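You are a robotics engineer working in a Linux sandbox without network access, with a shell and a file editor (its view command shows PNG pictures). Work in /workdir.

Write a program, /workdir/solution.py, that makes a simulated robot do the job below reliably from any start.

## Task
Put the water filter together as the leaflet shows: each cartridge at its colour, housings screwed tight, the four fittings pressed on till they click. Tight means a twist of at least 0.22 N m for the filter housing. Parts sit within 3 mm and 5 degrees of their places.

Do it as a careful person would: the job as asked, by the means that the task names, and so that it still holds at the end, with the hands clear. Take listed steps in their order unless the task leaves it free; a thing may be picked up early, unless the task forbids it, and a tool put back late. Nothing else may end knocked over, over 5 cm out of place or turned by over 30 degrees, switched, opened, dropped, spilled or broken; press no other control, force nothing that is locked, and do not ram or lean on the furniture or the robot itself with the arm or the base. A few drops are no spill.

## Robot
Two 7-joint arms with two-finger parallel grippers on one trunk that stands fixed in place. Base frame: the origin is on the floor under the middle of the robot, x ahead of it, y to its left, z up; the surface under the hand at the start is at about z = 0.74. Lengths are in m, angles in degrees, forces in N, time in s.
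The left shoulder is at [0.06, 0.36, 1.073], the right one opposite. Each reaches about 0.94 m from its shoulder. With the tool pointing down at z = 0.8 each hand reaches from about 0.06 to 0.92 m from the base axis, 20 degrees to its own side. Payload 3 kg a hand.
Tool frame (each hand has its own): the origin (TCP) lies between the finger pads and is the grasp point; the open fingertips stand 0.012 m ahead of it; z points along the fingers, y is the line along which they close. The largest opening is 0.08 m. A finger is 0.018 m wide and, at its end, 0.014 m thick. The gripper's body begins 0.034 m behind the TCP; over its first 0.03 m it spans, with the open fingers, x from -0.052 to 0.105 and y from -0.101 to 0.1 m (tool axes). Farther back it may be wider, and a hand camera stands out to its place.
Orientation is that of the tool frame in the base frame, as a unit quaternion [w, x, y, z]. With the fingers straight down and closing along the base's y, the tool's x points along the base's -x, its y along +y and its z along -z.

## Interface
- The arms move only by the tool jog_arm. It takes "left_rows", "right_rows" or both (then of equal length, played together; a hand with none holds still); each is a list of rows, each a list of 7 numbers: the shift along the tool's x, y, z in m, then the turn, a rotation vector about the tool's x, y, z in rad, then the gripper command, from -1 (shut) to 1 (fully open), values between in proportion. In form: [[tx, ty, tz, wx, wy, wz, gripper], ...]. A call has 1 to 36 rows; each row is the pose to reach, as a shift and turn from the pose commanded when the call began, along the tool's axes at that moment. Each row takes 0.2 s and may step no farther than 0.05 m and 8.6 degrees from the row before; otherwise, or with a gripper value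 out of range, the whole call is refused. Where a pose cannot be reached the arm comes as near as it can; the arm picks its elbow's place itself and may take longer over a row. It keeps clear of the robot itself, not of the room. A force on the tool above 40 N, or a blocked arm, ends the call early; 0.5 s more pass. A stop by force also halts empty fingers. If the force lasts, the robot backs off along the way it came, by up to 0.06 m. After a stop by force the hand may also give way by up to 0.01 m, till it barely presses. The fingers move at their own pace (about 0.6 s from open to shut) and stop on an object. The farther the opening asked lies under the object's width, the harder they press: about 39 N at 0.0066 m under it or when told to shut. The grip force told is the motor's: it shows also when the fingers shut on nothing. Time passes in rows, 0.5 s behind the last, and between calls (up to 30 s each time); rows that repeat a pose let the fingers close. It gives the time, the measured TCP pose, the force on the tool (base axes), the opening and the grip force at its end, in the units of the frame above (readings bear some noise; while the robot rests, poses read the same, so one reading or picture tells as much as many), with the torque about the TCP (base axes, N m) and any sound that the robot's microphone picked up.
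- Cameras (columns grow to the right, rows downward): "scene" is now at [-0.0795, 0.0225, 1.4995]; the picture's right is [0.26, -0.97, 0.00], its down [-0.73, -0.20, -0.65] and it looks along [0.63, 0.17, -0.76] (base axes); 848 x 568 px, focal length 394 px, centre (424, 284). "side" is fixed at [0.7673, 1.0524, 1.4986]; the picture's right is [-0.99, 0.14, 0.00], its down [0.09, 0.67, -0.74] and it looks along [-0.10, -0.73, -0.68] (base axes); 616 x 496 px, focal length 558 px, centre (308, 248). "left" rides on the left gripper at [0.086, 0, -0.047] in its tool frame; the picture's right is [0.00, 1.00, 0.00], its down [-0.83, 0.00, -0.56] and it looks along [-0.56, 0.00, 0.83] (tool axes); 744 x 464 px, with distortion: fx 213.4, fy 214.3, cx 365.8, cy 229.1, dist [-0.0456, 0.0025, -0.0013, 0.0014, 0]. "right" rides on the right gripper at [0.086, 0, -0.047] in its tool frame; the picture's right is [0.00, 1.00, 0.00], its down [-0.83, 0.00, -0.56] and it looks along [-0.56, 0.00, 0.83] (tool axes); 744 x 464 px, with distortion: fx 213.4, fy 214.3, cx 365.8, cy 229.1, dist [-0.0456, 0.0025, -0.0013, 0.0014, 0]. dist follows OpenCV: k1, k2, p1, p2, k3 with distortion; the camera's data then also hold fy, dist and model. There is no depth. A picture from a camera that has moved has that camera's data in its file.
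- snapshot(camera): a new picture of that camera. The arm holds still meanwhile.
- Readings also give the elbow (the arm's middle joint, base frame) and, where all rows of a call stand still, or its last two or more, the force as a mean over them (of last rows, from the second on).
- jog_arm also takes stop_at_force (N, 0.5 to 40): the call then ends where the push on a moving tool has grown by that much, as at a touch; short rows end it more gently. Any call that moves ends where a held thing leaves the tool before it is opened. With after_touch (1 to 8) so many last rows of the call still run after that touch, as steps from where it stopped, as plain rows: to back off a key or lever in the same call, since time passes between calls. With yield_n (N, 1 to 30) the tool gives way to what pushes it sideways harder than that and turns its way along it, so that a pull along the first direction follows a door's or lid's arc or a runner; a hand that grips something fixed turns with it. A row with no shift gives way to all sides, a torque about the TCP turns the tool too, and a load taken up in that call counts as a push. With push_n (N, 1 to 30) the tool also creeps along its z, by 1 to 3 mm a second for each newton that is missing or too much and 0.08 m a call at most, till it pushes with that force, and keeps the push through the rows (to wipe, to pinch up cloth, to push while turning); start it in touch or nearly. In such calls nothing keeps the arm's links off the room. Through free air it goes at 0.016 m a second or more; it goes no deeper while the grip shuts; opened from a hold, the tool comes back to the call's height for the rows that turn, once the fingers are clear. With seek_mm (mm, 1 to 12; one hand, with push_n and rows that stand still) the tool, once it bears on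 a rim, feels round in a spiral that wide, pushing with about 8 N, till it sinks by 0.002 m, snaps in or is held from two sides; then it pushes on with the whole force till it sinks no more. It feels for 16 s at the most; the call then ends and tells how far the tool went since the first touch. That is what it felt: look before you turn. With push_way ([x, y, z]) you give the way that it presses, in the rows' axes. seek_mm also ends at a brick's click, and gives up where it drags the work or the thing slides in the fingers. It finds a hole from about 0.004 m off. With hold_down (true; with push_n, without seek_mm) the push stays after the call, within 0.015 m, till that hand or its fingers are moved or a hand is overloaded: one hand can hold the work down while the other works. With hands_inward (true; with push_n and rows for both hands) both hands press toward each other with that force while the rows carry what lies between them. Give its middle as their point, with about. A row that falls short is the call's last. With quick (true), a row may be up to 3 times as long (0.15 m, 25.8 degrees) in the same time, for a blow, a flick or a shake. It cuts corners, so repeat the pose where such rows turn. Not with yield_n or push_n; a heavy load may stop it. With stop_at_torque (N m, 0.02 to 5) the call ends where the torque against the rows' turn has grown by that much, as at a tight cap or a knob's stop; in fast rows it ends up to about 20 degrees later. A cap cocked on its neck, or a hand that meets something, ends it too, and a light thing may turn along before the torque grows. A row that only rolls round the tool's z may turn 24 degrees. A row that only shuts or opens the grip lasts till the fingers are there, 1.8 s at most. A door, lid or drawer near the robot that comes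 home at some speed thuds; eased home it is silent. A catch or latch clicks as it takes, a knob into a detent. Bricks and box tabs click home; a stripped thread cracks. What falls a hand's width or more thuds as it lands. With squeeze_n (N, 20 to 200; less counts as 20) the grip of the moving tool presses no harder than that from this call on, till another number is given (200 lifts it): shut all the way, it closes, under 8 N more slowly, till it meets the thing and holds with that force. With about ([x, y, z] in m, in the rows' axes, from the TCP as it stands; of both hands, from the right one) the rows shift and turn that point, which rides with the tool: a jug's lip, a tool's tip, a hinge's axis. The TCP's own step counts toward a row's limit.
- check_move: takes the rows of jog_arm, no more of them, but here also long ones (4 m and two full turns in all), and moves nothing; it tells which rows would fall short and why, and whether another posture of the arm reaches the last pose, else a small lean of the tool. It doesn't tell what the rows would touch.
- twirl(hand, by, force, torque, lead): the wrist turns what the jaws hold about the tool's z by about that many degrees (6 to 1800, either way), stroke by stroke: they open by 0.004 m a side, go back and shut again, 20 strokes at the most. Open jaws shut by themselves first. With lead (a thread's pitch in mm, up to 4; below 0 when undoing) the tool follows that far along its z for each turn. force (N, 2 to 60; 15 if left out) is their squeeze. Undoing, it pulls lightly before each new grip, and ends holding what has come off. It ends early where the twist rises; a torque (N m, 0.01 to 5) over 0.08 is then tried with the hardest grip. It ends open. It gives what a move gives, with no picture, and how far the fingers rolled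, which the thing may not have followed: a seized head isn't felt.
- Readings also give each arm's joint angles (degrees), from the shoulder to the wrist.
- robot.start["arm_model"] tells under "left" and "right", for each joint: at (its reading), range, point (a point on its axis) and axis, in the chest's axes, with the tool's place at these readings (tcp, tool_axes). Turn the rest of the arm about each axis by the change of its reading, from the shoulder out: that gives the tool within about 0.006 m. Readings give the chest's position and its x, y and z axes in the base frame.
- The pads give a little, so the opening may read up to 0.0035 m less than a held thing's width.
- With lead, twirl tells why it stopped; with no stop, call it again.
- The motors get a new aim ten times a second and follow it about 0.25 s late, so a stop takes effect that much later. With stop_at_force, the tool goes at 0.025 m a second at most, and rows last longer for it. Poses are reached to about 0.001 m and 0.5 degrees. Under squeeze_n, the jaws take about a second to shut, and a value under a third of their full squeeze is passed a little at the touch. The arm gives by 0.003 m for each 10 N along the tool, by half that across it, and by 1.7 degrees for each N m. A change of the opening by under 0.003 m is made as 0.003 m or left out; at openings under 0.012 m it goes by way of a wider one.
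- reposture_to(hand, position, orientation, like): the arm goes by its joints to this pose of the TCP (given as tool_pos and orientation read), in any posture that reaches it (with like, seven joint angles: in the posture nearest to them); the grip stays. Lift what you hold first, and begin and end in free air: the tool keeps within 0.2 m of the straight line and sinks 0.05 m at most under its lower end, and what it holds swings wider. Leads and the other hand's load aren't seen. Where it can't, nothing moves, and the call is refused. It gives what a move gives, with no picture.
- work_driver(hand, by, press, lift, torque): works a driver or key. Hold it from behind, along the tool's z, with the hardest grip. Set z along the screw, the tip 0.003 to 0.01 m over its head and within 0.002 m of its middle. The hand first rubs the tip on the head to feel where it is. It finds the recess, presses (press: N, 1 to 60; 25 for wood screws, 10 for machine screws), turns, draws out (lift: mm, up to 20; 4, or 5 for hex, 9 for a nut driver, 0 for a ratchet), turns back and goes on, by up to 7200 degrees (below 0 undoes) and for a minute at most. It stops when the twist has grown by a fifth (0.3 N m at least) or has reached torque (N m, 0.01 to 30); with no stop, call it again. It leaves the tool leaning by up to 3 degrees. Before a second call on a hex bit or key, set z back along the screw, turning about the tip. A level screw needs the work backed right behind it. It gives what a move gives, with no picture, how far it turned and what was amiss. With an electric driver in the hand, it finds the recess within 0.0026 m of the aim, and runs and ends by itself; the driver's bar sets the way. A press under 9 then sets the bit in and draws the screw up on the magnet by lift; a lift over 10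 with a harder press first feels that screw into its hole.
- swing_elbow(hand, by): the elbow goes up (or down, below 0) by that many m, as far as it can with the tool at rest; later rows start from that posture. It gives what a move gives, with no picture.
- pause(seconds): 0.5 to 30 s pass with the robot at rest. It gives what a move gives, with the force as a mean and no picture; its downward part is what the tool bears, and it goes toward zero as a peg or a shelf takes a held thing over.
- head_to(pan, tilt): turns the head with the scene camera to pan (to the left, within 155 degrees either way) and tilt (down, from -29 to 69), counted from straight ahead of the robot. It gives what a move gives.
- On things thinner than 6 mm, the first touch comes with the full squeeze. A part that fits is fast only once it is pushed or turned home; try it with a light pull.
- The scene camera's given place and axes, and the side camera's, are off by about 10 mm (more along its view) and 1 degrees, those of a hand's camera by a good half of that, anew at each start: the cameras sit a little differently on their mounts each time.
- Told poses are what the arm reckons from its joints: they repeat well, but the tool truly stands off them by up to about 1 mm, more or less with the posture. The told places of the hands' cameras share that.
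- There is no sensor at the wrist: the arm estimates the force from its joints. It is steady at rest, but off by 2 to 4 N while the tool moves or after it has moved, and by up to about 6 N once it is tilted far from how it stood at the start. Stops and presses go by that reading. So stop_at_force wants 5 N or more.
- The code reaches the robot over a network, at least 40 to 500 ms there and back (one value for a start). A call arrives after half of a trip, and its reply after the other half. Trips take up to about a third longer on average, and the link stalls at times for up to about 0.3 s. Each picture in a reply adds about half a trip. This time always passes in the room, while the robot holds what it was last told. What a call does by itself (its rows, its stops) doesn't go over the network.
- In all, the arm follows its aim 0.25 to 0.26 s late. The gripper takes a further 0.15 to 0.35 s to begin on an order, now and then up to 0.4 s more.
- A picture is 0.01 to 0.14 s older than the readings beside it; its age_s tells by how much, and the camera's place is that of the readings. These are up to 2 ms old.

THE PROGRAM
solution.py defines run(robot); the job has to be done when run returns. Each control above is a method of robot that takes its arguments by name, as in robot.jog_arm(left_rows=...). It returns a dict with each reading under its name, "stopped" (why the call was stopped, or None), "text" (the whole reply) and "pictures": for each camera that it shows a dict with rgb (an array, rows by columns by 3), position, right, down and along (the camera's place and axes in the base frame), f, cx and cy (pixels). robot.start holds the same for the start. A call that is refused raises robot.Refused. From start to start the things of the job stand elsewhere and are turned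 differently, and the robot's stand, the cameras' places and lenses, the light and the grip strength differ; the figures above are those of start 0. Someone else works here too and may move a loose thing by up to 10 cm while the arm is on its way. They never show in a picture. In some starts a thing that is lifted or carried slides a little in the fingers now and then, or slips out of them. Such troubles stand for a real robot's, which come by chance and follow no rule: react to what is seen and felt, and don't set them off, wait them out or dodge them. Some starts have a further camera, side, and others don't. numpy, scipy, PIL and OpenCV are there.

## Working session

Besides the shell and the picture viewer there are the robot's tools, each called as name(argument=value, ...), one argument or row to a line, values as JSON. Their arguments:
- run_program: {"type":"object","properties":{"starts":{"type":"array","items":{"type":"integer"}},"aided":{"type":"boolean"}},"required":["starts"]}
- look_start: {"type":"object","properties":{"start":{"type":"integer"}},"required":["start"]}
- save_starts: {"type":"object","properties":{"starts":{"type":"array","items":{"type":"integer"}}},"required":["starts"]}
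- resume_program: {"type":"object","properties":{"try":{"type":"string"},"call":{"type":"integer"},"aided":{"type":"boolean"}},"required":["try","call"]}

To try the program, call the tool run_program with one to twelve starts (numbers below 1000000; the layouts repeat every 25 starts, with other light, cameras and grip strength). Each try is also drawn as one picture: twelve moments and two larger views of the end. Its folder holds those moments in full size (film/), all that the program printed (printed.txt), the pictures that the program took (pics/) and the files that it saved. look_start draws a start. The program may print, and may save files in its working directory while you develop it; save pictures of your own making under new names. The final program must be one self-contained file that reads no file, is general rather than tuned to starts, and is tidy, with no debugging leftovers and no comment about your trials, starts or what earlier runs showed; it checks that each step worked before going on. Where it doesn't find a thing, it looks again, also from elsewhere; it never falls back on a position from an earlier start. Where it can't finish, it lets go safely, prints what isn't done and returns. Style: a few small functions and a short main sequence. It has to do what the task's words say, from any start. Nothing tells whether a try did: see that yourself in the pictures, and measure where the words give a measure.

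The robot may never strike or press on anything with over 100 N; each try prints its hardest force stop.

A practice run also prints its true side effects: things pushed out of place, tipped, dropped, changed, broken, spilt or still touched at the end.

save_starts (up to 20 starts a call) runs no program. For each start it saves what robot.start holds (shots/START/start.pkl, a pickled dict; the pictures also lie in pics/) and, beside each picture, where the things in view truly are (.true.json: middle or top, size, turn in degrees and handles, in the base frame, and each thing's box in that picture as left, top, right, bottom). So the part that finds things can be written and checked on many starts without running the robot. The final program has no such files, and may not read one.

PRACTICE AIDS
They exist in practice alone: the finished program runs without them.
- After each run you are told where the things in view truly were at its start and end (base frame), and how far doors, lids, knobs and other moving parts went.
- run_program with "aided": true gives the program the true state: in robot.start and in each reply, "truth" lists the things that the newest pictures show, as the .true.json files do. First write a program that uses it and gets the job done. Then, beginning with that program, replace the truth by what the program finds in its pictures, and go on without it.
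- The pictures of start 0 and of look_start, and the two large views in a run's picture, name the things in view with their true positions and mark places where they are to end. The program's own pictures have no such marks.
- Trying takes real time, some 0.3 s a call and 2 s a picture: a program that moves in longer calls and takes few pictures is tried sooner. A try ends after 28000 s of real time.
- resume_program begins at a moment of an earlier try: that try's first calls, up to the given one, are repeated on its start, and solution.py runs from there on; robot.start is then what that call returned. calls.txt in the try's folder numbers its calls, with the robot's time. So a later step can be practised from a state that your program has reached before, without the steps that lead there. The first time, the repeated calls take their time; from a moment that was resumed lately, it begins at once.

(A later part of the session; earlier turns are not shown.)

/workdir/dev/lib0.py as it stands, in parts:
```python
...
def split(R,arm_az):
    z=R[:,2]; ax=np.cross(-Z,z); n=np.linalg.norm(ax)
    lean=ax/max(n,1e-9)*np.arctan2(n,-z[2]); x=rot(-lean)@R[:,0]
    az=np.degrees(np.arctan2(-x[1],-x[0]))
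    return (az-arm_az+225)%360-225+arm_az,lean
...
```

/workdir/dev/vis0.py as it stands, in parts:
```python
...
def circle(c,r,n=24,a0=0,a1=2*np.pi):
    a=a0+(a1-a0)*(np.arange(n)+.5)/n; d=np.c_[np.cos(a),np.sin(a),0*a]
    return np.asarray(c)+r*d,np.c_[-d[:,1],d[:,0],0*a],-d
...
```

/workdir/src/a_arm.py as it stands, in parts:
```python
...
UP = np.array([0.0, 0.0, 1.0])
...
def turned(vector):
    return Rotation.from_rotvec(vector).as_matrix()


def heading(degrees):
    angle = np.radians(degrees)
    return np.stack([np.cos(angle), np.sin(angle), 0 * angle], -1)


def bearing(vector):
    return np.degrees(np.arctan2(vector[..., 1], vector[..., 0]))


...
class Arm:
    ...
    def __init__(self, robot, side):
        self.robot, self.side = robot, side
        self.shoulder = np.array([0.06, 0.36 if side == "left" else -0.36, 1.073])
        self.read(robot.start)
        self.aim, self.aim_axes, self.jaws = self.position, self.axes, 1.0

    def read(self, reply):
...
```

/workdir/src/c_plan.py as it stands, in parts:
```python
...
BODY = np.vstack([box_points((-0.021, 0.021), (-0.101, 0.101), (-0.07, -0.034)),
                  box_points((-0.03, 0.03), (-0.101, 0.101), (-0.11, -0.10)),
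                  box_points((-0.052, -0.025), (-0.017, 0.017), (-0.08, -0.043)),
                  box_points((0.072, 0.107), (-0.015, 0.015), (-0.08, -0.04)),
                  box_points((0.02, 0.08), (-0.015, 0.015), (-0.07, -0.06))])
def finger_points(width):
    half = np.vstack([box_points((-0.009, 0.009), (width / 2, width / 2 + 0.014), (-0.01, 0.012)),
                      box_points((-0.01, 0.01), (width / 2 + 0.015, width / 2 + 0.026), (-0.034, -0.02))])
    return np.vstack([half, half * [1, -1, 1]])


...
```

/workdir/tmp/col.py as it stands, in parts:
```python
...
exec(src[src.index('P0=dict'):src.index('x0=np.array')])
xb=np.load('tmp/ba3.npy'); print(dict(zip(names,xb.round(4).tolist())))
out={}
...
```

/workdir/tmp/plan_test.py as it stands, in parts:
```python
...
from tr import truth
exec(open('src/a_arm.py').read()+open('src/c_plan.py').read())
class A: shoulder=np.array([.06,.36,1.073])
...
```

View /workdir/tmp/b.png

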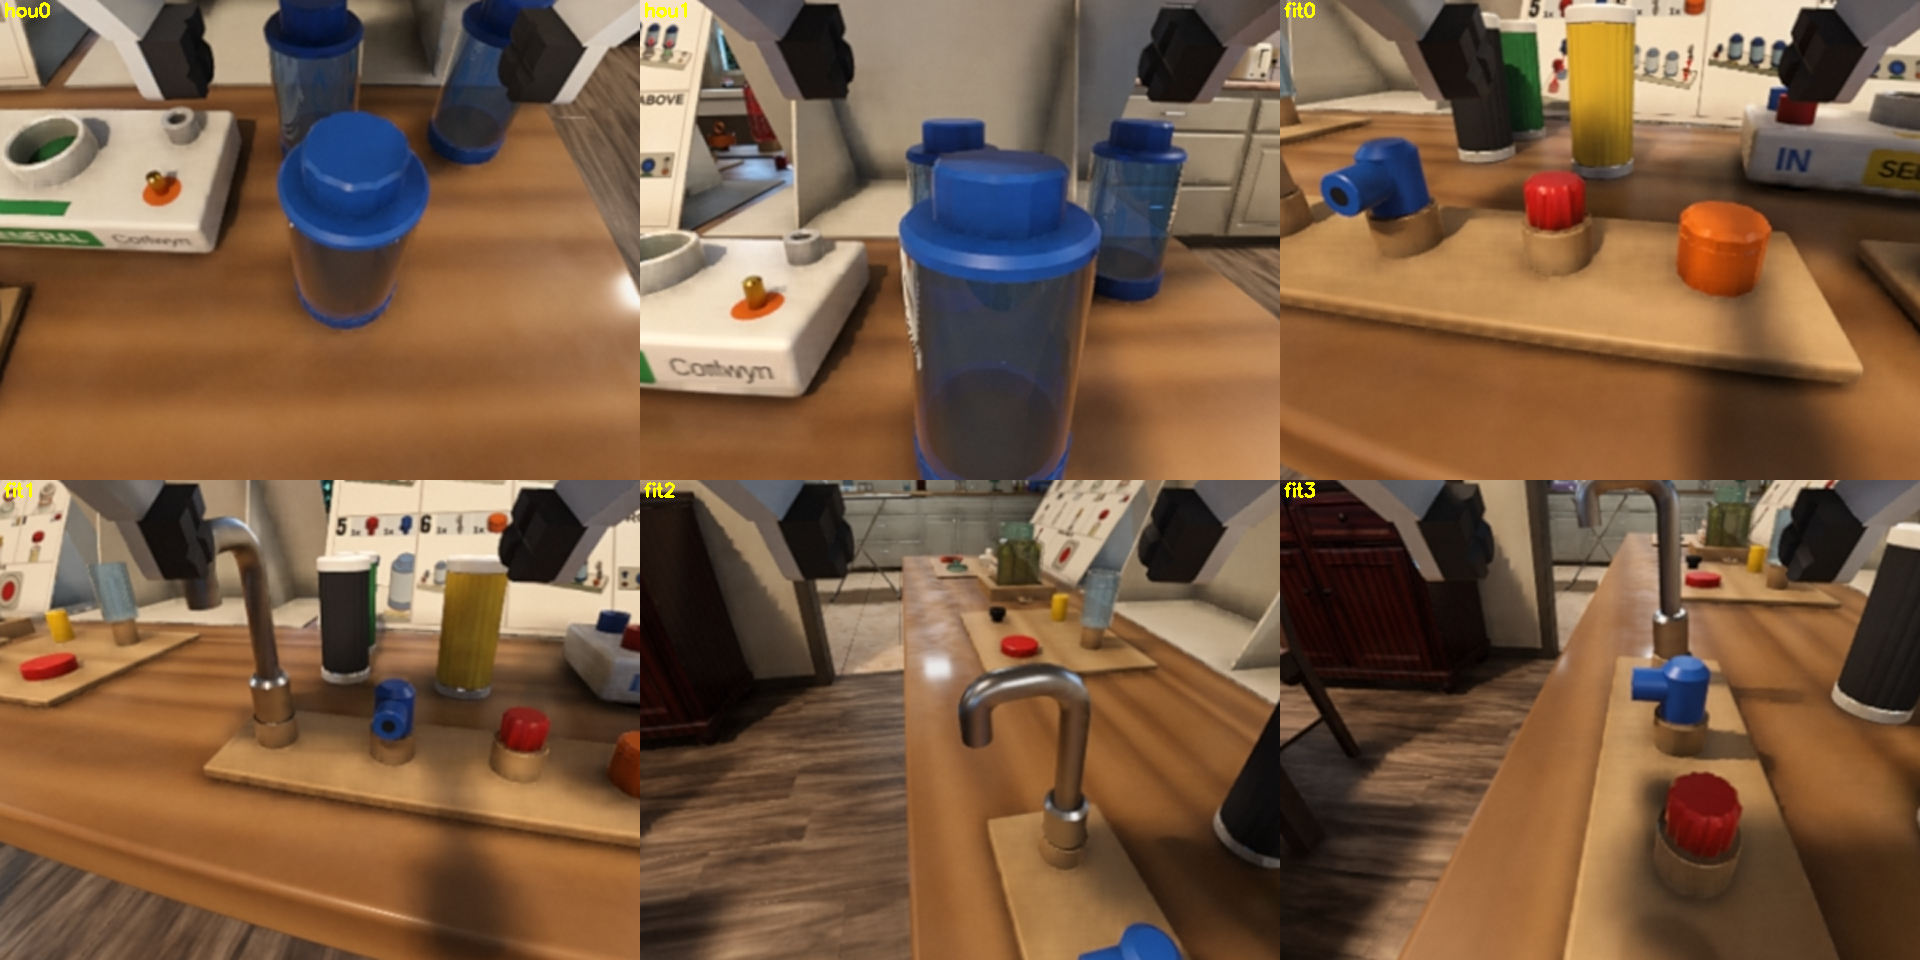

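View /workdir/tmp/a.png

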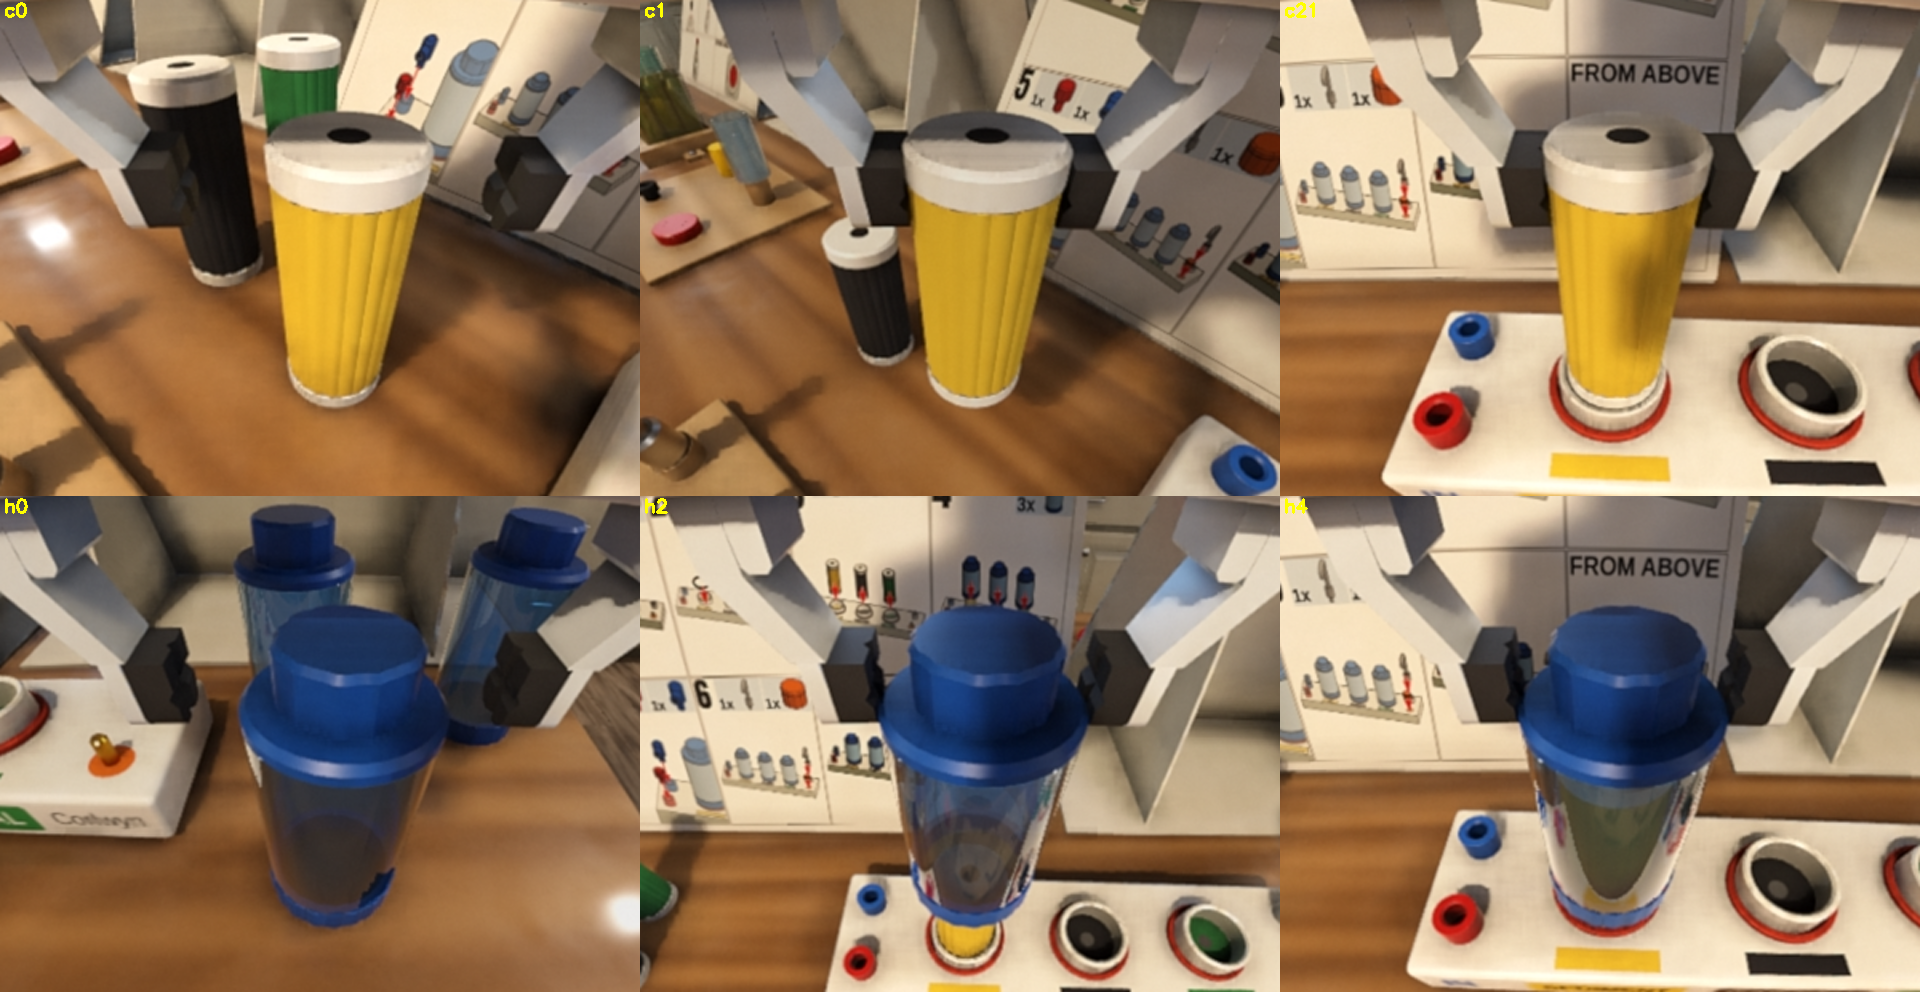

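```bash
cd /workdir && cat > src/b_vision.py <<'E'

# ---------------------------------------------------------------- seeing

# Hues as log(R/G), log(G/B) after white balance.
HUES = {"yellow": (0.15, 1.13), "green": (-0.8, 0.57), "orange": (0.68, 1.1), "red": (1.4, 0.08),
        "rubber": (1.05, 0.3), "blue": (-0.68, -0.68), "grey": (0.0, 0.0)}
PAINTS = list(HUES) + ["black", "white"]


class View:
    """A picture of the hand camera, with a likelihood map for each paint."""

    def __init__(self, picture, arm, mount):
        self.rgb, self.mount = picture["rgb"].astype(np.float32), mount
        self.told = np.array(picture["position"])
        self.told_axes = Rotation.from_matrix(np.c_[picture["right"], picture["down"], picture["along"]]).as_matrix()
        self.focal, self.centre = np.array([picture["f"], picture["fy"]]), np.array([picture["cx"], picture["cy"]])
        self.lens = picture["dist"]
        self.paints = paint_maps(cv2.GaussianBlur(self.rgb, (0, 0), 0.7))
        self.free = np.ones(self.rgb.shape[:2], np.float32)
        for part in (*np.split(finger_points(arm.width), 2), BODY[BODY[:, 0] < 0.025]):
            hull = cv2.convexHull(self.pixels(arm.position + part @ arm.axes.T).astype(np.int32))
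            cv2.fillConvexPoly(self.free, hull, 0)
        self.free = cv2.erode(self.free, np.ones((9, 9)), borderValue=0)

    @property
    def eye(self):
        return self.told + self.told_axes @ self.mount[:3]

    def pixels(self, points):
        seen = (points - self.eye) @ (self.told_axes @ turned(self.mount[3:]))
        x, y = np.moveaxis(seen[..., :2] / np.maximum(seen[..., 2:], 1e-3), -1, 0)
        k1, k2, p1, p2, k3 = self.lens
        r2 = np.minimum(x * x + y * y, 5)
        gain = 1 + r2 * (k1 + r2 * (k2 + r2 * k3))
        return np.stack([x * gain + 2 * p1 * x * y + p2 * (r2 + 2 * x * x),
                         y * gain + 2 * p2 * x * y + p1 * (r2 + 2 * y * y)], -1) * self.focal + self.centre

    def index(self, pixels):
        return tuple(np.clip(np.rint(pixels[..., k]), 0, self.free.shape[1 - k] - 1).astype(int) for k in (1, 0))

    def normals(self, edges):
        """The middle of each edge in the picture, and the way to its inside."""
        ends = self.pixels(edges)
        way = ends[..., 1, :] - ends[..., 0, :]
        way /= np.linalg.norm(way, axis=-1, keepdims=True) + 1e-9
        return ends.mean(-2), way[..., ::-1] * [1, -1]

    def contrast(self, edges, paints, depth):
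        """For each edge, how much more its inside has its paint than its outside; and whether it is in view."""
        middle, inward = self.normals(edges)
        reach = np.maximum(depth * self.focal[0] / np.linalg.norm(edges[..., 0, :] - self.eye, axis=-1), 1.5)
        inside, outside = (self.index(middle + sign * inward * reach[..., None]) for sign in (1, -1))
        seen = self.free[inside] * self.free[outside]
        return seen * (self.paints[(paints, *inside)] - self.paints[(paints, *outside)]), seen

    def trace(self, edges, paints, window):
        """Finds each edge within so many pixels, to a fraction of a pixel."""
        middle, inward = self.normals(edges)
        steps = np.arange(-window - 2, window + 2.1, 0.5)
        line = (middle[:, None] + inward[:, None] * steps[:, None]).astype(np.float32)
        colours = cv2.remap(self.rgb, line[..., 0], line[..., 1], cv2.INTER_CUBIC)
        slope = gaussian_filter1d(np.linalg.norm(colours[:, 5:-3] - colours[:, 3:-5], axis=-1), 1, axis=1)
        paint, free = self.paints[(paints[:, None], *self.index(line))], self.free[self.index(line)]
        gain = (paint[:, 8:] - paint[:, :-8]) * free[:, 8:] * free[:, :-8]
        each = np.arange(len(line))
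        best = np.clip((slope * (gain > 0.2)).argmax(1), 1, slope.shape[1] - 2)
        before, peak, after = (slope[each, best + k] for k in (-1, 0, 1))
        shift = steps[best + 4] + 0.25 * (before - after) / np.minimum(before - 2 * peak + after, -1e-6)
        found = (gain[each, best] > 0.2) & (peak > 4) & (peak >= before) & (peak >= after)
        return middle + inward * shift[:, None], inward * found[:, None]


def paint_maps(rgb):
    def hues(image):
        return -np.diff(np.log(image + 0.04), axis=-1)

    sample = rgb[::4, ::4].reshape(-1, 3)
    sample = sample[np.linalg.norm(hues(sample / 255) - 0.05, axis=-1) < 0.2]
    white = np.median(sample[sample[:, 1] >= np.percentile(sample[:, 1], 75)], 0)
    hue, light = hues(rgb / white), (rgb / white).max(-1)
    maps = {name: np.exp(-((hue - np.float32(centre)) ** 2).sum(-1) / 0.2) for name, centre in HUES.items()}
    maps["black"] = np.clip((0.5 - light) / 0.25, 0, 1) * maps["grey"]
    maps["white"] = np.clip((light - 0.25) / 0.35, 0, 1) * maps["grey"] ** 2
    return np.stack([maps[name] for name in PAINTS]).astype(np.float32)


def placed(points, place):
    """From a thing's frame to the robot's. A place is [x, y, z, yaw, tilt x, tilt y]."""
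    return place[:3] + points @ place_axes(place).T


def place_axes(place):
    return turned(np.radians([place[4], place[5], 0])) @ turned(UP * np.radians(place[3]))


def edges_of(outline, eye):
    """An outline, seen from a point of its own frame, as short edges with their paints."""
    lines = outline(eye)
    edges = np.concatenate([np.stack([line[:-1], line[1:]], 1) for _, line in lines])
    return edges, np.concatenate([[PAINTS.index(paint)] * (len(line) - 1) for paint, line in lines])


def edges_in(view, outline, place):
    edges, paints = edges_of(outline, (view.eye - place[:3]) @ place_axes(place))
    return placed(edges, place), paints


def support(view, outline, place, depth=0.0012):
    """How well the picture bears out a thing at this place, from 0 to about 0.8."""
    contrast, seen = view.contrast(*edges_in(view, outline, place), depth)
    return contrast.sum() / max(seen.sum(), 0.6 * len(seen))


def refine(views, outline, place, spread, windows=(5, 3, 2, 1.5), mount_spread=0):
    """Fits a place to the edges in the pictures; with mount_spread, the camera's mount as well."""
    mount = views[0].mount
    spread = np.r_[spread, np.ones(6) * mount_spread]
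    prior, loose = np.r_[place, mount * (spread[6:] == 0)], spread > 0
    values = np.r_[place, mount]

    def apply(offsets):
        values[loose] = prior[loose] + offsets * spread[loose]
        mount[:] = values[6:]
        return values[:6].copy()

    def misses(offsets):
        at = apply(offsets)
        return np.concatenate([((view.pixels(placed(own, at)).mean(1) - found) * inward).sum(1)
                               for view, own, (found, inward) in traced] + [offsets * 0.5])

    offsets = (values - prior)[loose] / spread[loose]
    for window in windows:
        place, traced = apply(offsets), []
        for view in views:
            own, paints = edges_of(outline, (view.eye - place[:3]) @ place_axes(place))
            traced.append((view, own, view.trace(placed(own, place), paints, window)))
        offsets = least_squares(misses, offsets, loss="cauchy", f_scale=max(0.4, window / 4), max_nfev=12).x
    return apply(offsets)


def search(views, kind, middle, reach, yaws=None):
    """Tries upright places around a point, on a grid; returns the best ones with their scores."""
    steps = np.arange(-reach, reach + 1e-6, kind.grain)
    grid = middle + np.stack([*np.meshgrid(steps, steps), np.zeros((len(steps),) * 2)], -1).reshape(-1, 3)
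    places = []
    for view, yaw in itertools.product(views, [0] if yaws is None else yaws):
        near = grid
        for paint, point in kind.marks:
            near = near[view.paints[(PAINTS.index(paint), *view.index(view.pixels(near + turned(UP * np.radians(yaw)) @ point)))] > 0.35]
        places.append(np.c_[near, np.full(len(near), yaw), np.zeros((len(near), 2))])
    places = np.unique(np.vstack(places), axis=0)
    total, weight = 0, 0
    for view in views:
        edges, paints = edges_of(kind.outline, np.array([-0.1, 0, 0.25]))
        edges, paints = edges[::2], paints[::2]
        yaw = bearing(places[:, :3] - view.eye) if yaws is None else places[:, 3]
        axes = np.stack([heading(yaw), heading(yaw + 90), 0 * heading(yaw) + UP], 1)
        contrast, seen = view.contrast(places[:, None, None, :3] + edges @ axes[:, None], paints, kind.grain)
        total, weight = total + contrast.sum(1), weight + seen.sum(1)
    scores = total / np.maximum(weight, 0.8 * len(edges))
    while len(places) and scores.max() > 0.1:
        best = places[scores.argmax()]
        yield best, scores.max()
        apart = np.linalg.norm(places[:, :2] - best[:2], axis=1) > 0.016
        places, scores = places[apart], scores[apart]


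# Outlines are lists of (paint, line); a line runs anticlockwise round its paint as the camera sees it.

def arc(x, y, z, radius, start=0, end=360):
    count = int(np.clip(radius * abs(end - start) / 0.17, 6, 30))
    return np.array([x, y, z]) + radius * heading(np.linspace(start, end, count + 1))


def rectangle(x, y, z, half_x, half_y):
    corners = np.array([x, y, z]) + np.array([[1, 1, 0], [-1, 1, 0], [-1, -1, 0], [1, -1, 0]]) * [half_x, half_y, 0]
    return [np.linspace(a, b, int(np.clip(np.linalg.norm(b - a) / 0.004, 5, 14)))[1:-1]
            for a, b in zip(corners, np.roll(corners, -1, 0))]


def tube(middle, radius, eye):
    """The two sides of a round tube."""
    ray, way = middle - eye, np.gradient(middle, axis=0, edge_order=2)
    side = np.cross(ray, way)
    distance = np.linalg.norm(side, axis=1, keepdims=True) / np.linalg.norm(way, axis=1, keepdims=True)
    side /= np.linalg.norm(side, axis=1, keepdims=True) + 1e-12
    toward = np.cross(side, way / np.linalg.norm(way, axis=1, keepdims=True))
    sine = np.minimum(radius / (distance + 1e-9), 0.9)
    return [(middle + radius * (sign * side * np.sqrt(1 - sine ** 2) + toward * sine))[::sign] for sign in (1, -1)]


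def barrel(x, y, low, high, radius, eye):
    """An upright cylinder: the far rim of its top, the near rim of its foot and its sides."""
    away = bearing(np.array([x, y, 0]) - eye)
    sides = tube(np.linspace([x, y, low], [x, y, high], int(np.clip((high - low) / 0.003, 3, 16))), radius, eye)
    return [arc(x, y, high, radius, away - 90, away + 90), arc(x, y, low, radius, away + 100, away + 260), *sides]


def painted(paint, lines):
    return [(paint, line) for line in lines]

E
cat > src/b2_parts.py <<'E'

# ---------------------------------------------------------------- the parts
# The base's frame: origin on its top at the middle collar, x to the inlet end, y to the labels.

COLLARS = {"yellow": 0.088, "black": 0.0, "green": -0.088}
BASE_HEIGHT = 0.034


def base_outline(eye):
    lines = [("orange", arc(-0.162, 0.0238, 0, 0.0107))]
    for paint, x in COLLARS.items():
        lines += painted(paint, rectangle(x, 0.0378, 0, 0.0239, 0.0049))
    for paint, y in (("red", 0.0237), ("blue", -0.0223)):
        lines += painted(paint, barrel(0.158, y, 0, 0.0127, 0.0101, eye)[:2])
        lines.append((paint, arc(0.158, y, 0.0127, 0.0049)[::-1]))
    lines.append(("black", arc(-0.162, -0.022, 0.0128, 0.005)))
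    return lines + painted("white", rectangle(-0.004, 0.0004, -0.0015, 0.184, 0.0477))


def seal_outline(eye):
    return painted("rubber", tube(arc(0, 0, 0, 0.0261), 0.0023, eye))


def cartridge_outline(paint):
    def outline(eye):
        away = bearing(-eye)
        body = barrel(0, 0, 0.007, 0.080, 0.018, eye)[1:] + [arc(0, 0, 0.083, 0.019, away + 250, away + 110)]
        cap = [arc(0, 0, 0.089, 0.019, away - 90, away + 90)]
        return painted(paint, body) + painted("white", cap) + [("black", arc(0, 0, 0.09, 0.005))]
    return outline


def housing_outline(eye):
    away = bearing(-eye)
    return painted("blue", [arc(0, 0, 0.108, 0.017, away - 70, away + 70), arc(0, 0, 0.091, 0.0283, away + 50, away + 310),
                            arc(0, 0, 0, 0.0283, away + 105, away + 255)])


def knob_outline(eye):
    return painted("orange", barrel(0, 0, 0, 0.018, 0.0122, eye))


def stopper_outline(eye):
    return painted("red", barrel(0, 0, 0.0135, 0.026, 0.0087, eye))


def elbow_outline(eye):
    nose = tube(np.linspace([0.009, 0, 0.0255], [0.0195, 0, 0.0255], 6), 0.0065, eye)
    return painted("blue", barrel(0, 0, 0.013, 0.032, 0.009, eye) + nose)


def spout_outline(eye):
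    bend = np.radians(np.linspace(180, 0, 12))
    arch = np.c_[0.021 + 0.0175 * np.cos(bend), 0 * bend, 0.088 + 0.014 * np.sin(bend)]
    middle = np.vstack([np.linspace([0.001, 0, 0.038], [0.0035, 0, 0.084], 12), arch])
    return painted("grey", tube(middle, 0.0052, eye) + barrel(0, 0, 0.014, 0.031, 0.009, eye)[2:])


@dataclass
class Kind:
    name: str
    outline: callable
    marks: list  # (paint, point) that the search starts from
    rest: float  # height of its frame over the table as it is laid out
    grain: float = 0.002


BASE = Kind("base", base_outline, [(p, [x, 0.0378, 0]) for p, x in COLLARS.items()], BASE_HEIGHT, 0.003)
SEAL = Kind("seal", seal_outline, [("rubber", [0.0261, 0, 0]), ("rubber", [-0.013, 0.0226, 0])], 0.0183)
CARTRIDGES = {p: Kind(p + " cartridge", cartridge_outline(p), [("black", [0, 0, 0.09]), ("white", [0.012, 0, 0.09]), ("white", [-0.012, 0, 0.09])], 0)
              for p in COLLARS}
HOUSING = Kind("housing", housing_outline, [("blue", [x, y, 0.108]) for x in (-0.01, 0.01) for y in (-0.01, 0.01)], 0, 0.0025)
KNOB = Kind("knob", knob_outline, [("orange", [0, 0, 0.012])], 0.008)
STOPPER = Kind("stopper", stopper_outline, [("red", [0, 0, 0.02])], 0.008)
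ELBOW = Kind("elbow", elbow_outline, [("blue", [0, 0, 0.026]), ("blue", [0.015, 0, 0.026])], 0.008)
SPOUT = Kind("spout", spout_outline, [("grey", [0.021, 0, 0.102])], 0.008)
E
cat > tmp/lib.py <<'E'
import pickle,glob,time,sys,os
os.environ['OPENBLAS_NUM_THREADS']='1'
exec(''.join(open('/workdir/src/'+f).read() for f in('a_arm.py','b_vision.py','b2_parts.py','c_plan.py')))
np.set_printoptions(precision=4,suppress=True,linewidth=170)
class FA:
    def __init__(s,d): s.position,s.axes=d['tool']; s.width=d['w']
def mk(d,m):
    if isinstance(d,str): d=pickle.load(open(d,'rb'))
    v=View(d,FA(d),m); v.d=d; return v
def draw(v,items,k=3,crop=None,size=130):
    im=cv2.resize((v.rgb*(.6+.4*v.free[...,None])).astype(np.uint8)[...,::-1],None,fx=k,fy=k,interpolation=cv2.INTER_CUBIC)
    for o,p in items:
        e,pt=edges_in(v,o,p); mid,inw=v.normals(e); f,ok=v.trace(e,pt,1.5)
        for q,n,g in zip(mid,inw,ok):
            P=lambda q:tuple(np.round((q+.5)*k-.5).astype(int).clip(-9999,9999).tolist())
            cv2.line(im,P(q),P(q+n*.8),(255,255,0),1); cv2.circle(im,P(q),1,(0,255,0) if g.any() else (255,0,255),-1)
    if crop is not None:
        c=(v.pixels(np.array(crop))*k).astype(int); s=size*k//2; im=np.pad(im,((s,s),(s,s),(0,0))); c=np.clip(c,0,np.array(im.shape[1::-1])-2*s); im=im[c[1]:c[1]+2*s,c[0]:c[0]+2*s]
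    return im[::-1,::-1].copy()
def sheet(ims,cols,f='/workdir/tmp/a.png'):
    ims=list(ims)
    while len(ims)%cols: ims.append(ims[0]*0)
    cv2.imwrite(f,np.vstack([np.hstack(ims[i:i+cols]) for i in range(0,len(ims),cols)]))
E
cat > tmp/t1.py <<'E'
exec(open('tmp/lib.py').read())
C=pickle.load(open('tmp/cal.pkl','rb'))
for f,z in C.items():
    D={d['tag']:d for d in pickle.load(open(f,'rb'))}; m=np.zeros(6); t=time.time()
    V=[mk(D['over'],m)]
    c=list(itertools.islice(search(V,BASE,np.array([.58,.36,.774]),.45,np.arange(0,360,3)),40)); base=c[0][0]; t1=time.time()-t
    other=max([s for p,s in c if np.linalg.norm(p[:2]-base[:2])>.05]+[0])
    for k in('c0','c1','c2'):
        V.append(mk(D[k],m))
        base[2]=.774; base=refine(V,base_outline,base,[.02,.02,.002,3,0,0],(14,10,6,3,2,1.5),[.008]*3+[.012]*3)
    print(f[5:16],'%.2f %.2f'%(c[0][1],other),((m[:3]-z[:3])*1000).round(1),np.degrees(m[3:]-z[3:6]).round(2),((base[:3]-[*z[6:8],.774])*1000).round(1),(base[3]-np.degrees(z[8])).round(2),np.round([support(v,base_outline,base) for v in V],2),'%.1f %.1f'%(t1,time.time()-t))
sheet([draw(v,[(base_outline,base)],2)[150:900,200:1250] for v in V],2)
E
python3 tmp/t1.py
```

```text
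019_start25 0.29 0.00 [-0.3  0.9  0.1] [ 0.14  0.13 -0.18] [0.1 0.2 0.5] 0.18 [0.32 0.44 0.44 0.43] 0.6 1.2
019_start26 0.42 0.00 [ 0.3 -0.7  1.2] [-0.02 -0.07 -0.14] [-0.1 -0.  -1.2] 0.05 [0.5  0.47 0.52 0.59] 0.6 1.2
020_start27 0.35 0.00 [ 0.1  1.8 -1.1] [ 0.19 -0.   -0.13] [-0.1 -0.   1.8] 0.07 [0.44 0.43 0.57 0.62] 0.5 1.2
020_start29 0.34 0.10 [ 0.   1.  -0.7] [0.05 0.01 0.04] [0.  0.1 1.3] -0.05 [0.44 0.43 0.55 0.6 ] 0.6 1.2
020_start31 0.41 0.00 [-0.8  2.2 -1.7] [ 0.2   0.18 -0.04] [-0.1  0.   2.5] 0.09 [0.48 0.51 0.58 0.6 ] 0.6 1.2
020_start32 0.46 0.00 [ 0.2  1.  -1.1] [ 0.03 -0.05 -0.01] [-0.   0.1  1.6] -0.03 [0.46 0.53 0.58 0.57] 0.5 1.1
020_start34 0.32 0.00 [ 0.1 -0.2  0.1] [-0.09 -0.03 -0.07] [-0. -0.  0.] 0.03 [0.41 0.47 0.56 0.59] 0.6 1.3
020_start37 0.35 0.00 [ 0.4 -0.1  0.2] [-0.02 -0.07  0.03] [ 0.  0. -0.] -0.08 [0.42 0.47 0.51 0.5 ] 0.6 1.2
020_start38 0.31 0.00 [ 0.3  0.3 -0. ] [ 0.02 -0.04 -0.04] [0.  0.  0.2] -0.0 [0.37 0.4  0.54 0.54] 0.6 1.3
020_start39 0.29 0.00 [-0.2  0.4 -0.8] [-0.01  0.02  0.01] [0.1 0.1 0.9] -0.01 [0.46 0.56 0.59 0.62] 0.6 1.2
020_start41 0.49 0.00 [-0.2  0.6 -0.6] [ 0.01  0.06 -0.01] [0.1 0.1 1. ] 0.0 [0.48 0.53 0.55 0.62] 0.6 1.2
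020_start46 0.27 0.00 [ 0.1  1.  -1. ] [ 0.05 -0.03 -0.03] [-0.   0.1  1.5] -0.01 [0.39 0.43 0.57 0.59] 0.6 1.3
```

View /workdir/tmp/a.png

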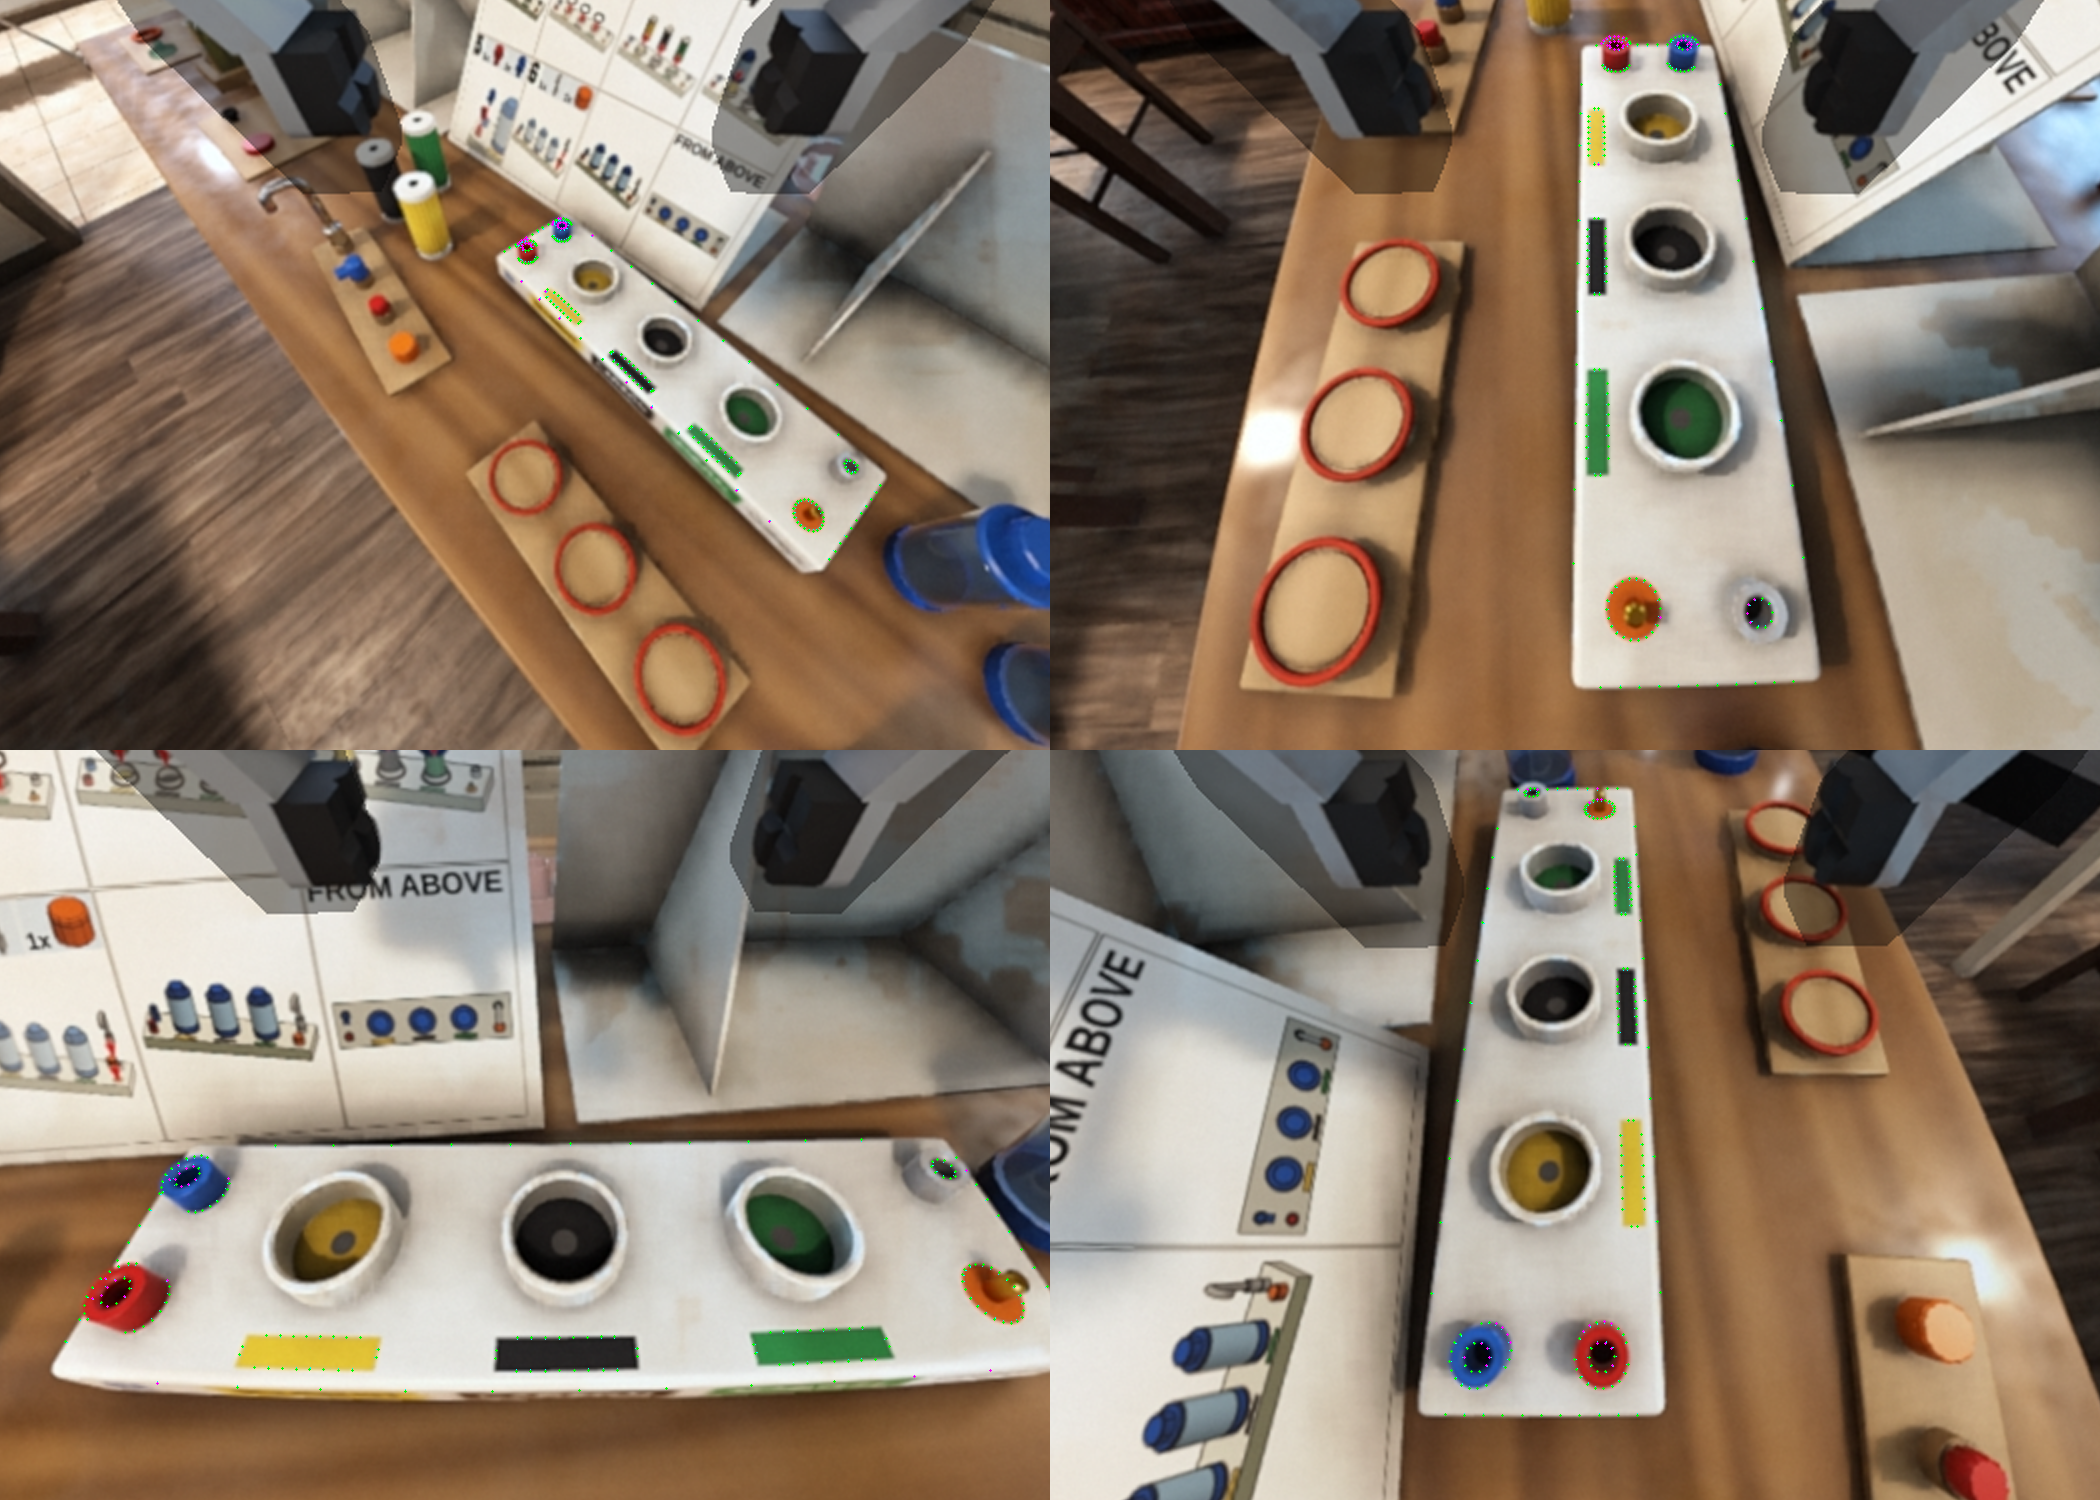

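```bash
cd /workdir && cat > tmp/t2.py <<'E'
exec(open('tmp/lib.py').read())
out={}
for f in sorted(glob.glob('runs/019_*/views.pkl')+glob.glob('runs/020_*/views.pkl')):
    D={d['tag']:d for d in pickle.load(open(f,'rb'))}; m=np.zeros(6)
    V=[mk(D['over'],m)]
    base=next(search(V,BASE,np.array([.58,.36,.774]),.45,np.arange(0,360,3)))[0]
    for k in('c0','c1','c2'):
        V.append(mk(D[k],m)); base[2]=.774
        base=refine(V,base_outline,base,[.02,.02,.002,3,0,0],(14,10,6,3,2,1.5),[.008]*3+[.012]*3)
    def pads():
        v=mk(D['f'],m); v.free[:]=1; p,R=D['f']['tool']; pl=np.r_[p,bearing(R[:,1])-90,0,0]
        o=lambda e:[('black',np.linspace([-.009,.005,-.0085],[-.009,-.005,-.0085],12))][:1]+[('black',np.linspace([-.009,-.0075,-.006],[-.009,-.0075,.004],10)),('black',np.linspace([-.009,.0075,.004],[-.009,.0075,-.006],10))]
        q=refine([v],o,pl,[.003,.003,0,0,0,0],(6,4,3,3)); return ((q[:3]-p)@R*1000)[:2].round(1)
    a=pads(); z=base[2]; base[2]=.774
    base=refine(V[1:],base_outline,base,[.02,.02,0,3,0,0],(3,2,1.5),[.008]*3+[.012]*3)
    print(f[5:16],a,pads(),round(z,4)); out[f]=(m.copy(),base)
pickle.dump(out,open('tmp/cal2.pkl','wb'))
E
python3 tmp/t2.py; cat > tmp/t3.py <<'E'
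exec(open('tmp/lib.py').read())
C=pickle.load(open('tmp/cal2.pkl','rb'))
K=[(SEAL,'housing seal',3),(HOUSING,'filter housing',3),(CARTRIDGES['yellow'],'sediment',1),(CARTRIDGES['black'],'carbon',1),(CARTRIDGES['green'],'mineral',1),(KNOB,'knob',1),(STOPPER,'stopper',1),(ELBOW,'elbow',1),(SPOUT,'spout',1)]
for f,(m,base) in C.items():
    D={d['tag']:d for d in pickle.load(open(f,'rb'))}; V=[mk(D[k],m) for k in('over','c0','c1','c2','s0','s1')]; s=f[5:16]; t0=time.time()
    T={(t['name'],tuple(t['centre'])):t for d in D.values() for t in d['truth']}.values()
    for kind,n,c in K:
        tr=[t for t in T if n in t['name']]; P=np.array([t['centre'][:2] for t in tr])
        if n in('elbow','spout'): P=P-heading(tr[0]['yaw']+270)[:2]*(.0055 if n=='elbow' else .0175)
        mid=np.r_[base[:2],.74+kind.rest]; reach=.5
        if n=='spout': mid[:2]=P[0]; reach=.03
        r=list(itertools.islice(search(V,kind,mid,reach,np.arange(0,360,15) if n in('elbow','spout') else None),c+3))
        good=[sc for p,sc in r if np.linalg.norm(P-p[:2],axis=1).min()<.005]; bad=[sc for p,sc in r if np.linalg.norm(P-p[:2],axis=1).min()>=.005]
        s+=' %s %d/%d/%d'%(n[-4:],len(good),100*min(good+[1]),100*max(bad+[0]))
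    print(s,'%.0fs'%(time.time()-t0),flush=True)
E
python3 tmp/t3.py
```

```text
019_start25 [ 0.4 -0.3] [ 1.2 -0.7] 0.7745
019_start26 [3.9 0.7] [2.  1.1] 0.7728
020_start27 [-1.4 -0.3] [0.7 0.1] 0.7758
020_start29 [ 0.4 -0.1] [2.7 0.9] 0.7753
020_start31 [-1.6 -0.6] [2.1 1.1] 0.7765
020_start32 [-0.5  0.5] [1.6 0.6] 0.7756
020_start34 [ 1.2 -0.4] [ 1.  -0.4] 0.774
020_start37 [0.3 1.4] [0.2 1.4] 0.774
020_start38 [1.5 1. ] [1.6 0.9] 0.7742
020_start39 [0.4 0.5] [1.7 0.7] 0.7749
020_start41 [ 0.3 -0.6] [1.6 0. ] 0.775
020_start46 [0.2 0.5] [2.7 0.1] 0.7755
019_start25 seal 3/43/0 sing 3/18/0 ment 1/43/13 rbon 1/35/15 eral 1/32/17 knob 1/50/11 pper 1/35/28 lbow 1/35/22 pout 1/15/14 20sbash:  3102 Killed                     python3 tmp/t3.py
```

```bash
cd /workdir && python3 - <<'E'
s=open('src/b_vision.py').read()
a=s.index('def search('); b=s.index('# Outlines are lists')
s=s[:a]+'''def search(views, kind, middle, reach, yaws=(None,)):
    """Tries upright places on a grid around a point; yields the best ones with their scores."""
    steps = np.arange(-reach, reach + 1e-6, kind.grain)
    grid = middle + np.stack([*np.meshgrid(steps, steps), np.zeros((len(steps),) * 2)], -1).reshape(-1, 3)
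    edges, paints = edges_of(kind.outline, np.array([-0.1, 0, 0.25]))

    def rate(view, places, every):
        yaw = bearing(places[:, :3] - view.eye) if yaws[0] is None else places[:, 3]
        axes = np.stack([heading(yaw), heading(yaw + 90), 0 * heading(yaw) + UP], 1)
        contrast, seen = view.contrast(places[:, None, None, :3] + edges[::every] @ axes[:, None], paints[::every], kind.grain)
        return np.array([contrast.mean(1), seen.mean(1)])

    places = []
    for view in views:
        close = grid[np.linalg.norm(grid - view.eye, axis=1) < 0.55]
        for yaw in yaws:
            near = close
            for paint, point in kind.marks:
                spots = view.index(view.pixels(near + turned(UP * np.radians(yaw or 0)) @ point))
                near = near[view.paints[PAINTS.index(paint)][spots] * view.free[spots] > 0.3]
            near = np.c_[near, np.full(len(near), yaw or 0), np.zeros((len(near), 2))]
            places.append(near[np.argsort(-rate(view, near, 5)[0])[:max(20, 300 // len(yaws))]])
    places = np.unique(np.vstack(places), axis=0)
    total, weight = sum(rate(view, places, 2) for view in views)
    scores = total / np.maximum(weight, 0.8)
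    while len(places) and scores.max() > 0.08:
        best = places[scores.argmax()]
        yield best, scores.max()
        apart = np.linalg.norm(places[:, :2] - best[:2], axis=1) > 0.016
        places, scores = places[apart], scores[apart]


'''+s[b:]
open('src/b_vision.py','w').write(s)
E
sed -i "s/if n in('elbow','spout') else None/if n in('elbow','spout') else (None,)/; s/if n=='spout': mid\[:2\]=P\[0\]; reach=.03/if n in('spout','elbow'): mid[:2]=P[0]; reach=.03 if n=='spout' else .1/" tmp/t3.py
cat > tmp/geo.py <<'E'
exec(open('tmp/lib.py').read())
def geofit(make,p0,sets,spread,psig=.002,windows=(4,3,2,1.5,1.5)):
    """sets: list of (views, place)"""
    names=list(p0); x=np.r_[list(p0.values()),np.concatenate([p for _,p in sets])].astype(float); x0=x.copy()
    sg=np.r_[np.full(len(names),psig),np.tile(spread,len(sets))]; lo=sg>0; n=len(names)
    def own(x,i,v):
        pl=x[n+6*i:n+6*i+6]; return pl,(v.eye-pl[:3])@place_axes(pl)
    for w in windows:
        tr=[]
        for i,(V,_) in enumerate(sets):
            for v in V:
                pl,eye=own(x,i,v); e,pt=edges_of(make(**dict(zip(names,x))),eye); tr.append((i,v,eye,len(e),v.trace(placed(e,pl),pt,w)))
        def res(y):
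            z=x0.copy(); z[lo]+=y*sg[lo]; o=make(**dict(zip(names,z))); r=[]
            for i,v,eye,k,(f,inw) in tr:
                e=edges_of(o,eye)[0]
                r.append(((v.pixels(placed(e,z[n+6*i:n+6*i+6])).mean(1)-f)*inw).sum(1) if len(e)==k else np.zeros(k))
            return np.concatenate(r+[y*.3])
        s=least_squares(res,(x-x0)[lo]/sg[lo],loss='cauchy',f_scale=.4,max_nfev=6,diff_step=None); x=x0.copy(); x[lo]+=s.x*sg[lo]
    r=s.fun[s.fun!=0]; print({k:round(float(v),4) for k,v in zip(names,x)},'med %.2f'%np.median(abs(r)),len(r),len(s.fun))
    return make(**dict(zip(names,x))),x[n:].reshape(-1,6)
m3=np.load('tmp/ba3.npy')[:6]
E
cat > tmp/t4.py <<'E'
exec(open('tmp/geo.py').read())
V=[mk(f'runs/007_start3/{n}.pkl',m3) for n in('fit0','fit1','fit2','fit3')]+[mk('runs/004_start3/fit.pkl',m3)]+[mk(f'runs/017_start3/{n}.pkl',m3) for n in('s0',)]
ims=[]
def go(make,p0,pl,sp,size=110,dz=.02,V=V):
    o,P=geofit(make,p0,[(V,np.array(pl,float))],np.array(sp,float)); print(P)
    ims.extend(cv2.resize(draw(v,[(o,P[0])],4,P[0][:3]+UP*dz,size),(310,310),interpolation=cv2.INTER_AREA) for v in V)
go(lambda lo,hi,r:lambda e:painted('orange',barrel(0,0,lo,hi,r,e)),dict(lo=0,hi=.018,r=.0122),[.7025,.533,.748,0,0,0],[.003,.003,0,0,0,0],70,.01)
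go(lambda lo,hi,r:lambda e:painted('red',barrel(0,0,lo,hi,r,e)),dict(lo=.0135,hi=.026,r=.0087),[.7345,.571,.748,0,0,0],[.003,.003,0,0,0,0],70)
go(lambda lo,hi,r,nz,nr,nl:lambda e:painted('blue',barrel(0,0,lo,hi,r,e)+tube(np.linspace([.01,0,nz],[nl-.001,0,nz],6),nr,e)),dict(lo=.013,hi=.032,r=.009,nz=.0255,nr=.0065,nl=.02),[.7682,.6135,.748,140,0,0],[.003,.003,0,3,0,0],70)
def sp(x0,x1,z1,cx,rx,rz,r,cr):
    def o(e):
        b=np.radians(np.linspace(180,0,12)); arch=np.c_[cx+rx*np.cos(b),0*b,z1+rz*np.sin(b)]
        return painted('grey',tube(np.linspace([x0,0,.038],[x1,0,z1-.003],12),r,e)+tube(arch,r,e)+barrel(0,0,.014,.031,cr,e)[2:])
    return o
go(sp,dict(x0=.001,x1=.0035,z1=.088,cx=.021,rx=.0175,rz=.014,r=.0052,cr=.009),[.806,.660,.748,140,0,0],[.003,.003,0,3,0,0],190,.06)
sheet(ims,len(V))
E
python3 tmp/t4.py
```

```text
{'lo': -0.0, 'hi': 0.018, 'r': 0.0122} med 0.00 5 191
[[0.7025 0.533  0.748  0.     0.     0.    ]]
{'lo': 0.0138, 'hi': 0.0264, 'r': 0.0083} med 0.28 49 131
[[0.7332 0.5708 0.748  0.     0.     0.    ]]
{'lo': 0.014, 'hi': 0.0331, 'r': 0.0089, 'nz': 0.0257, 'nr': 0.0064, 'nl': 0.02} med 0.14 79 231
[[  0.7674   0.6131   0.748  138.5694   0.       0.    ]]
{'x0': 0.0019, 'x1': 0.0014, 'z1': 0.0881, 'cx': 0.0223, 'rx': 0.0177, 'rz': 0.0159, 'r': 0.005, 'cr': 0.0093} med 0.12 33 323
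[[  0.8062   0.6595   0.748  141.779    0.       0.    ]]
```

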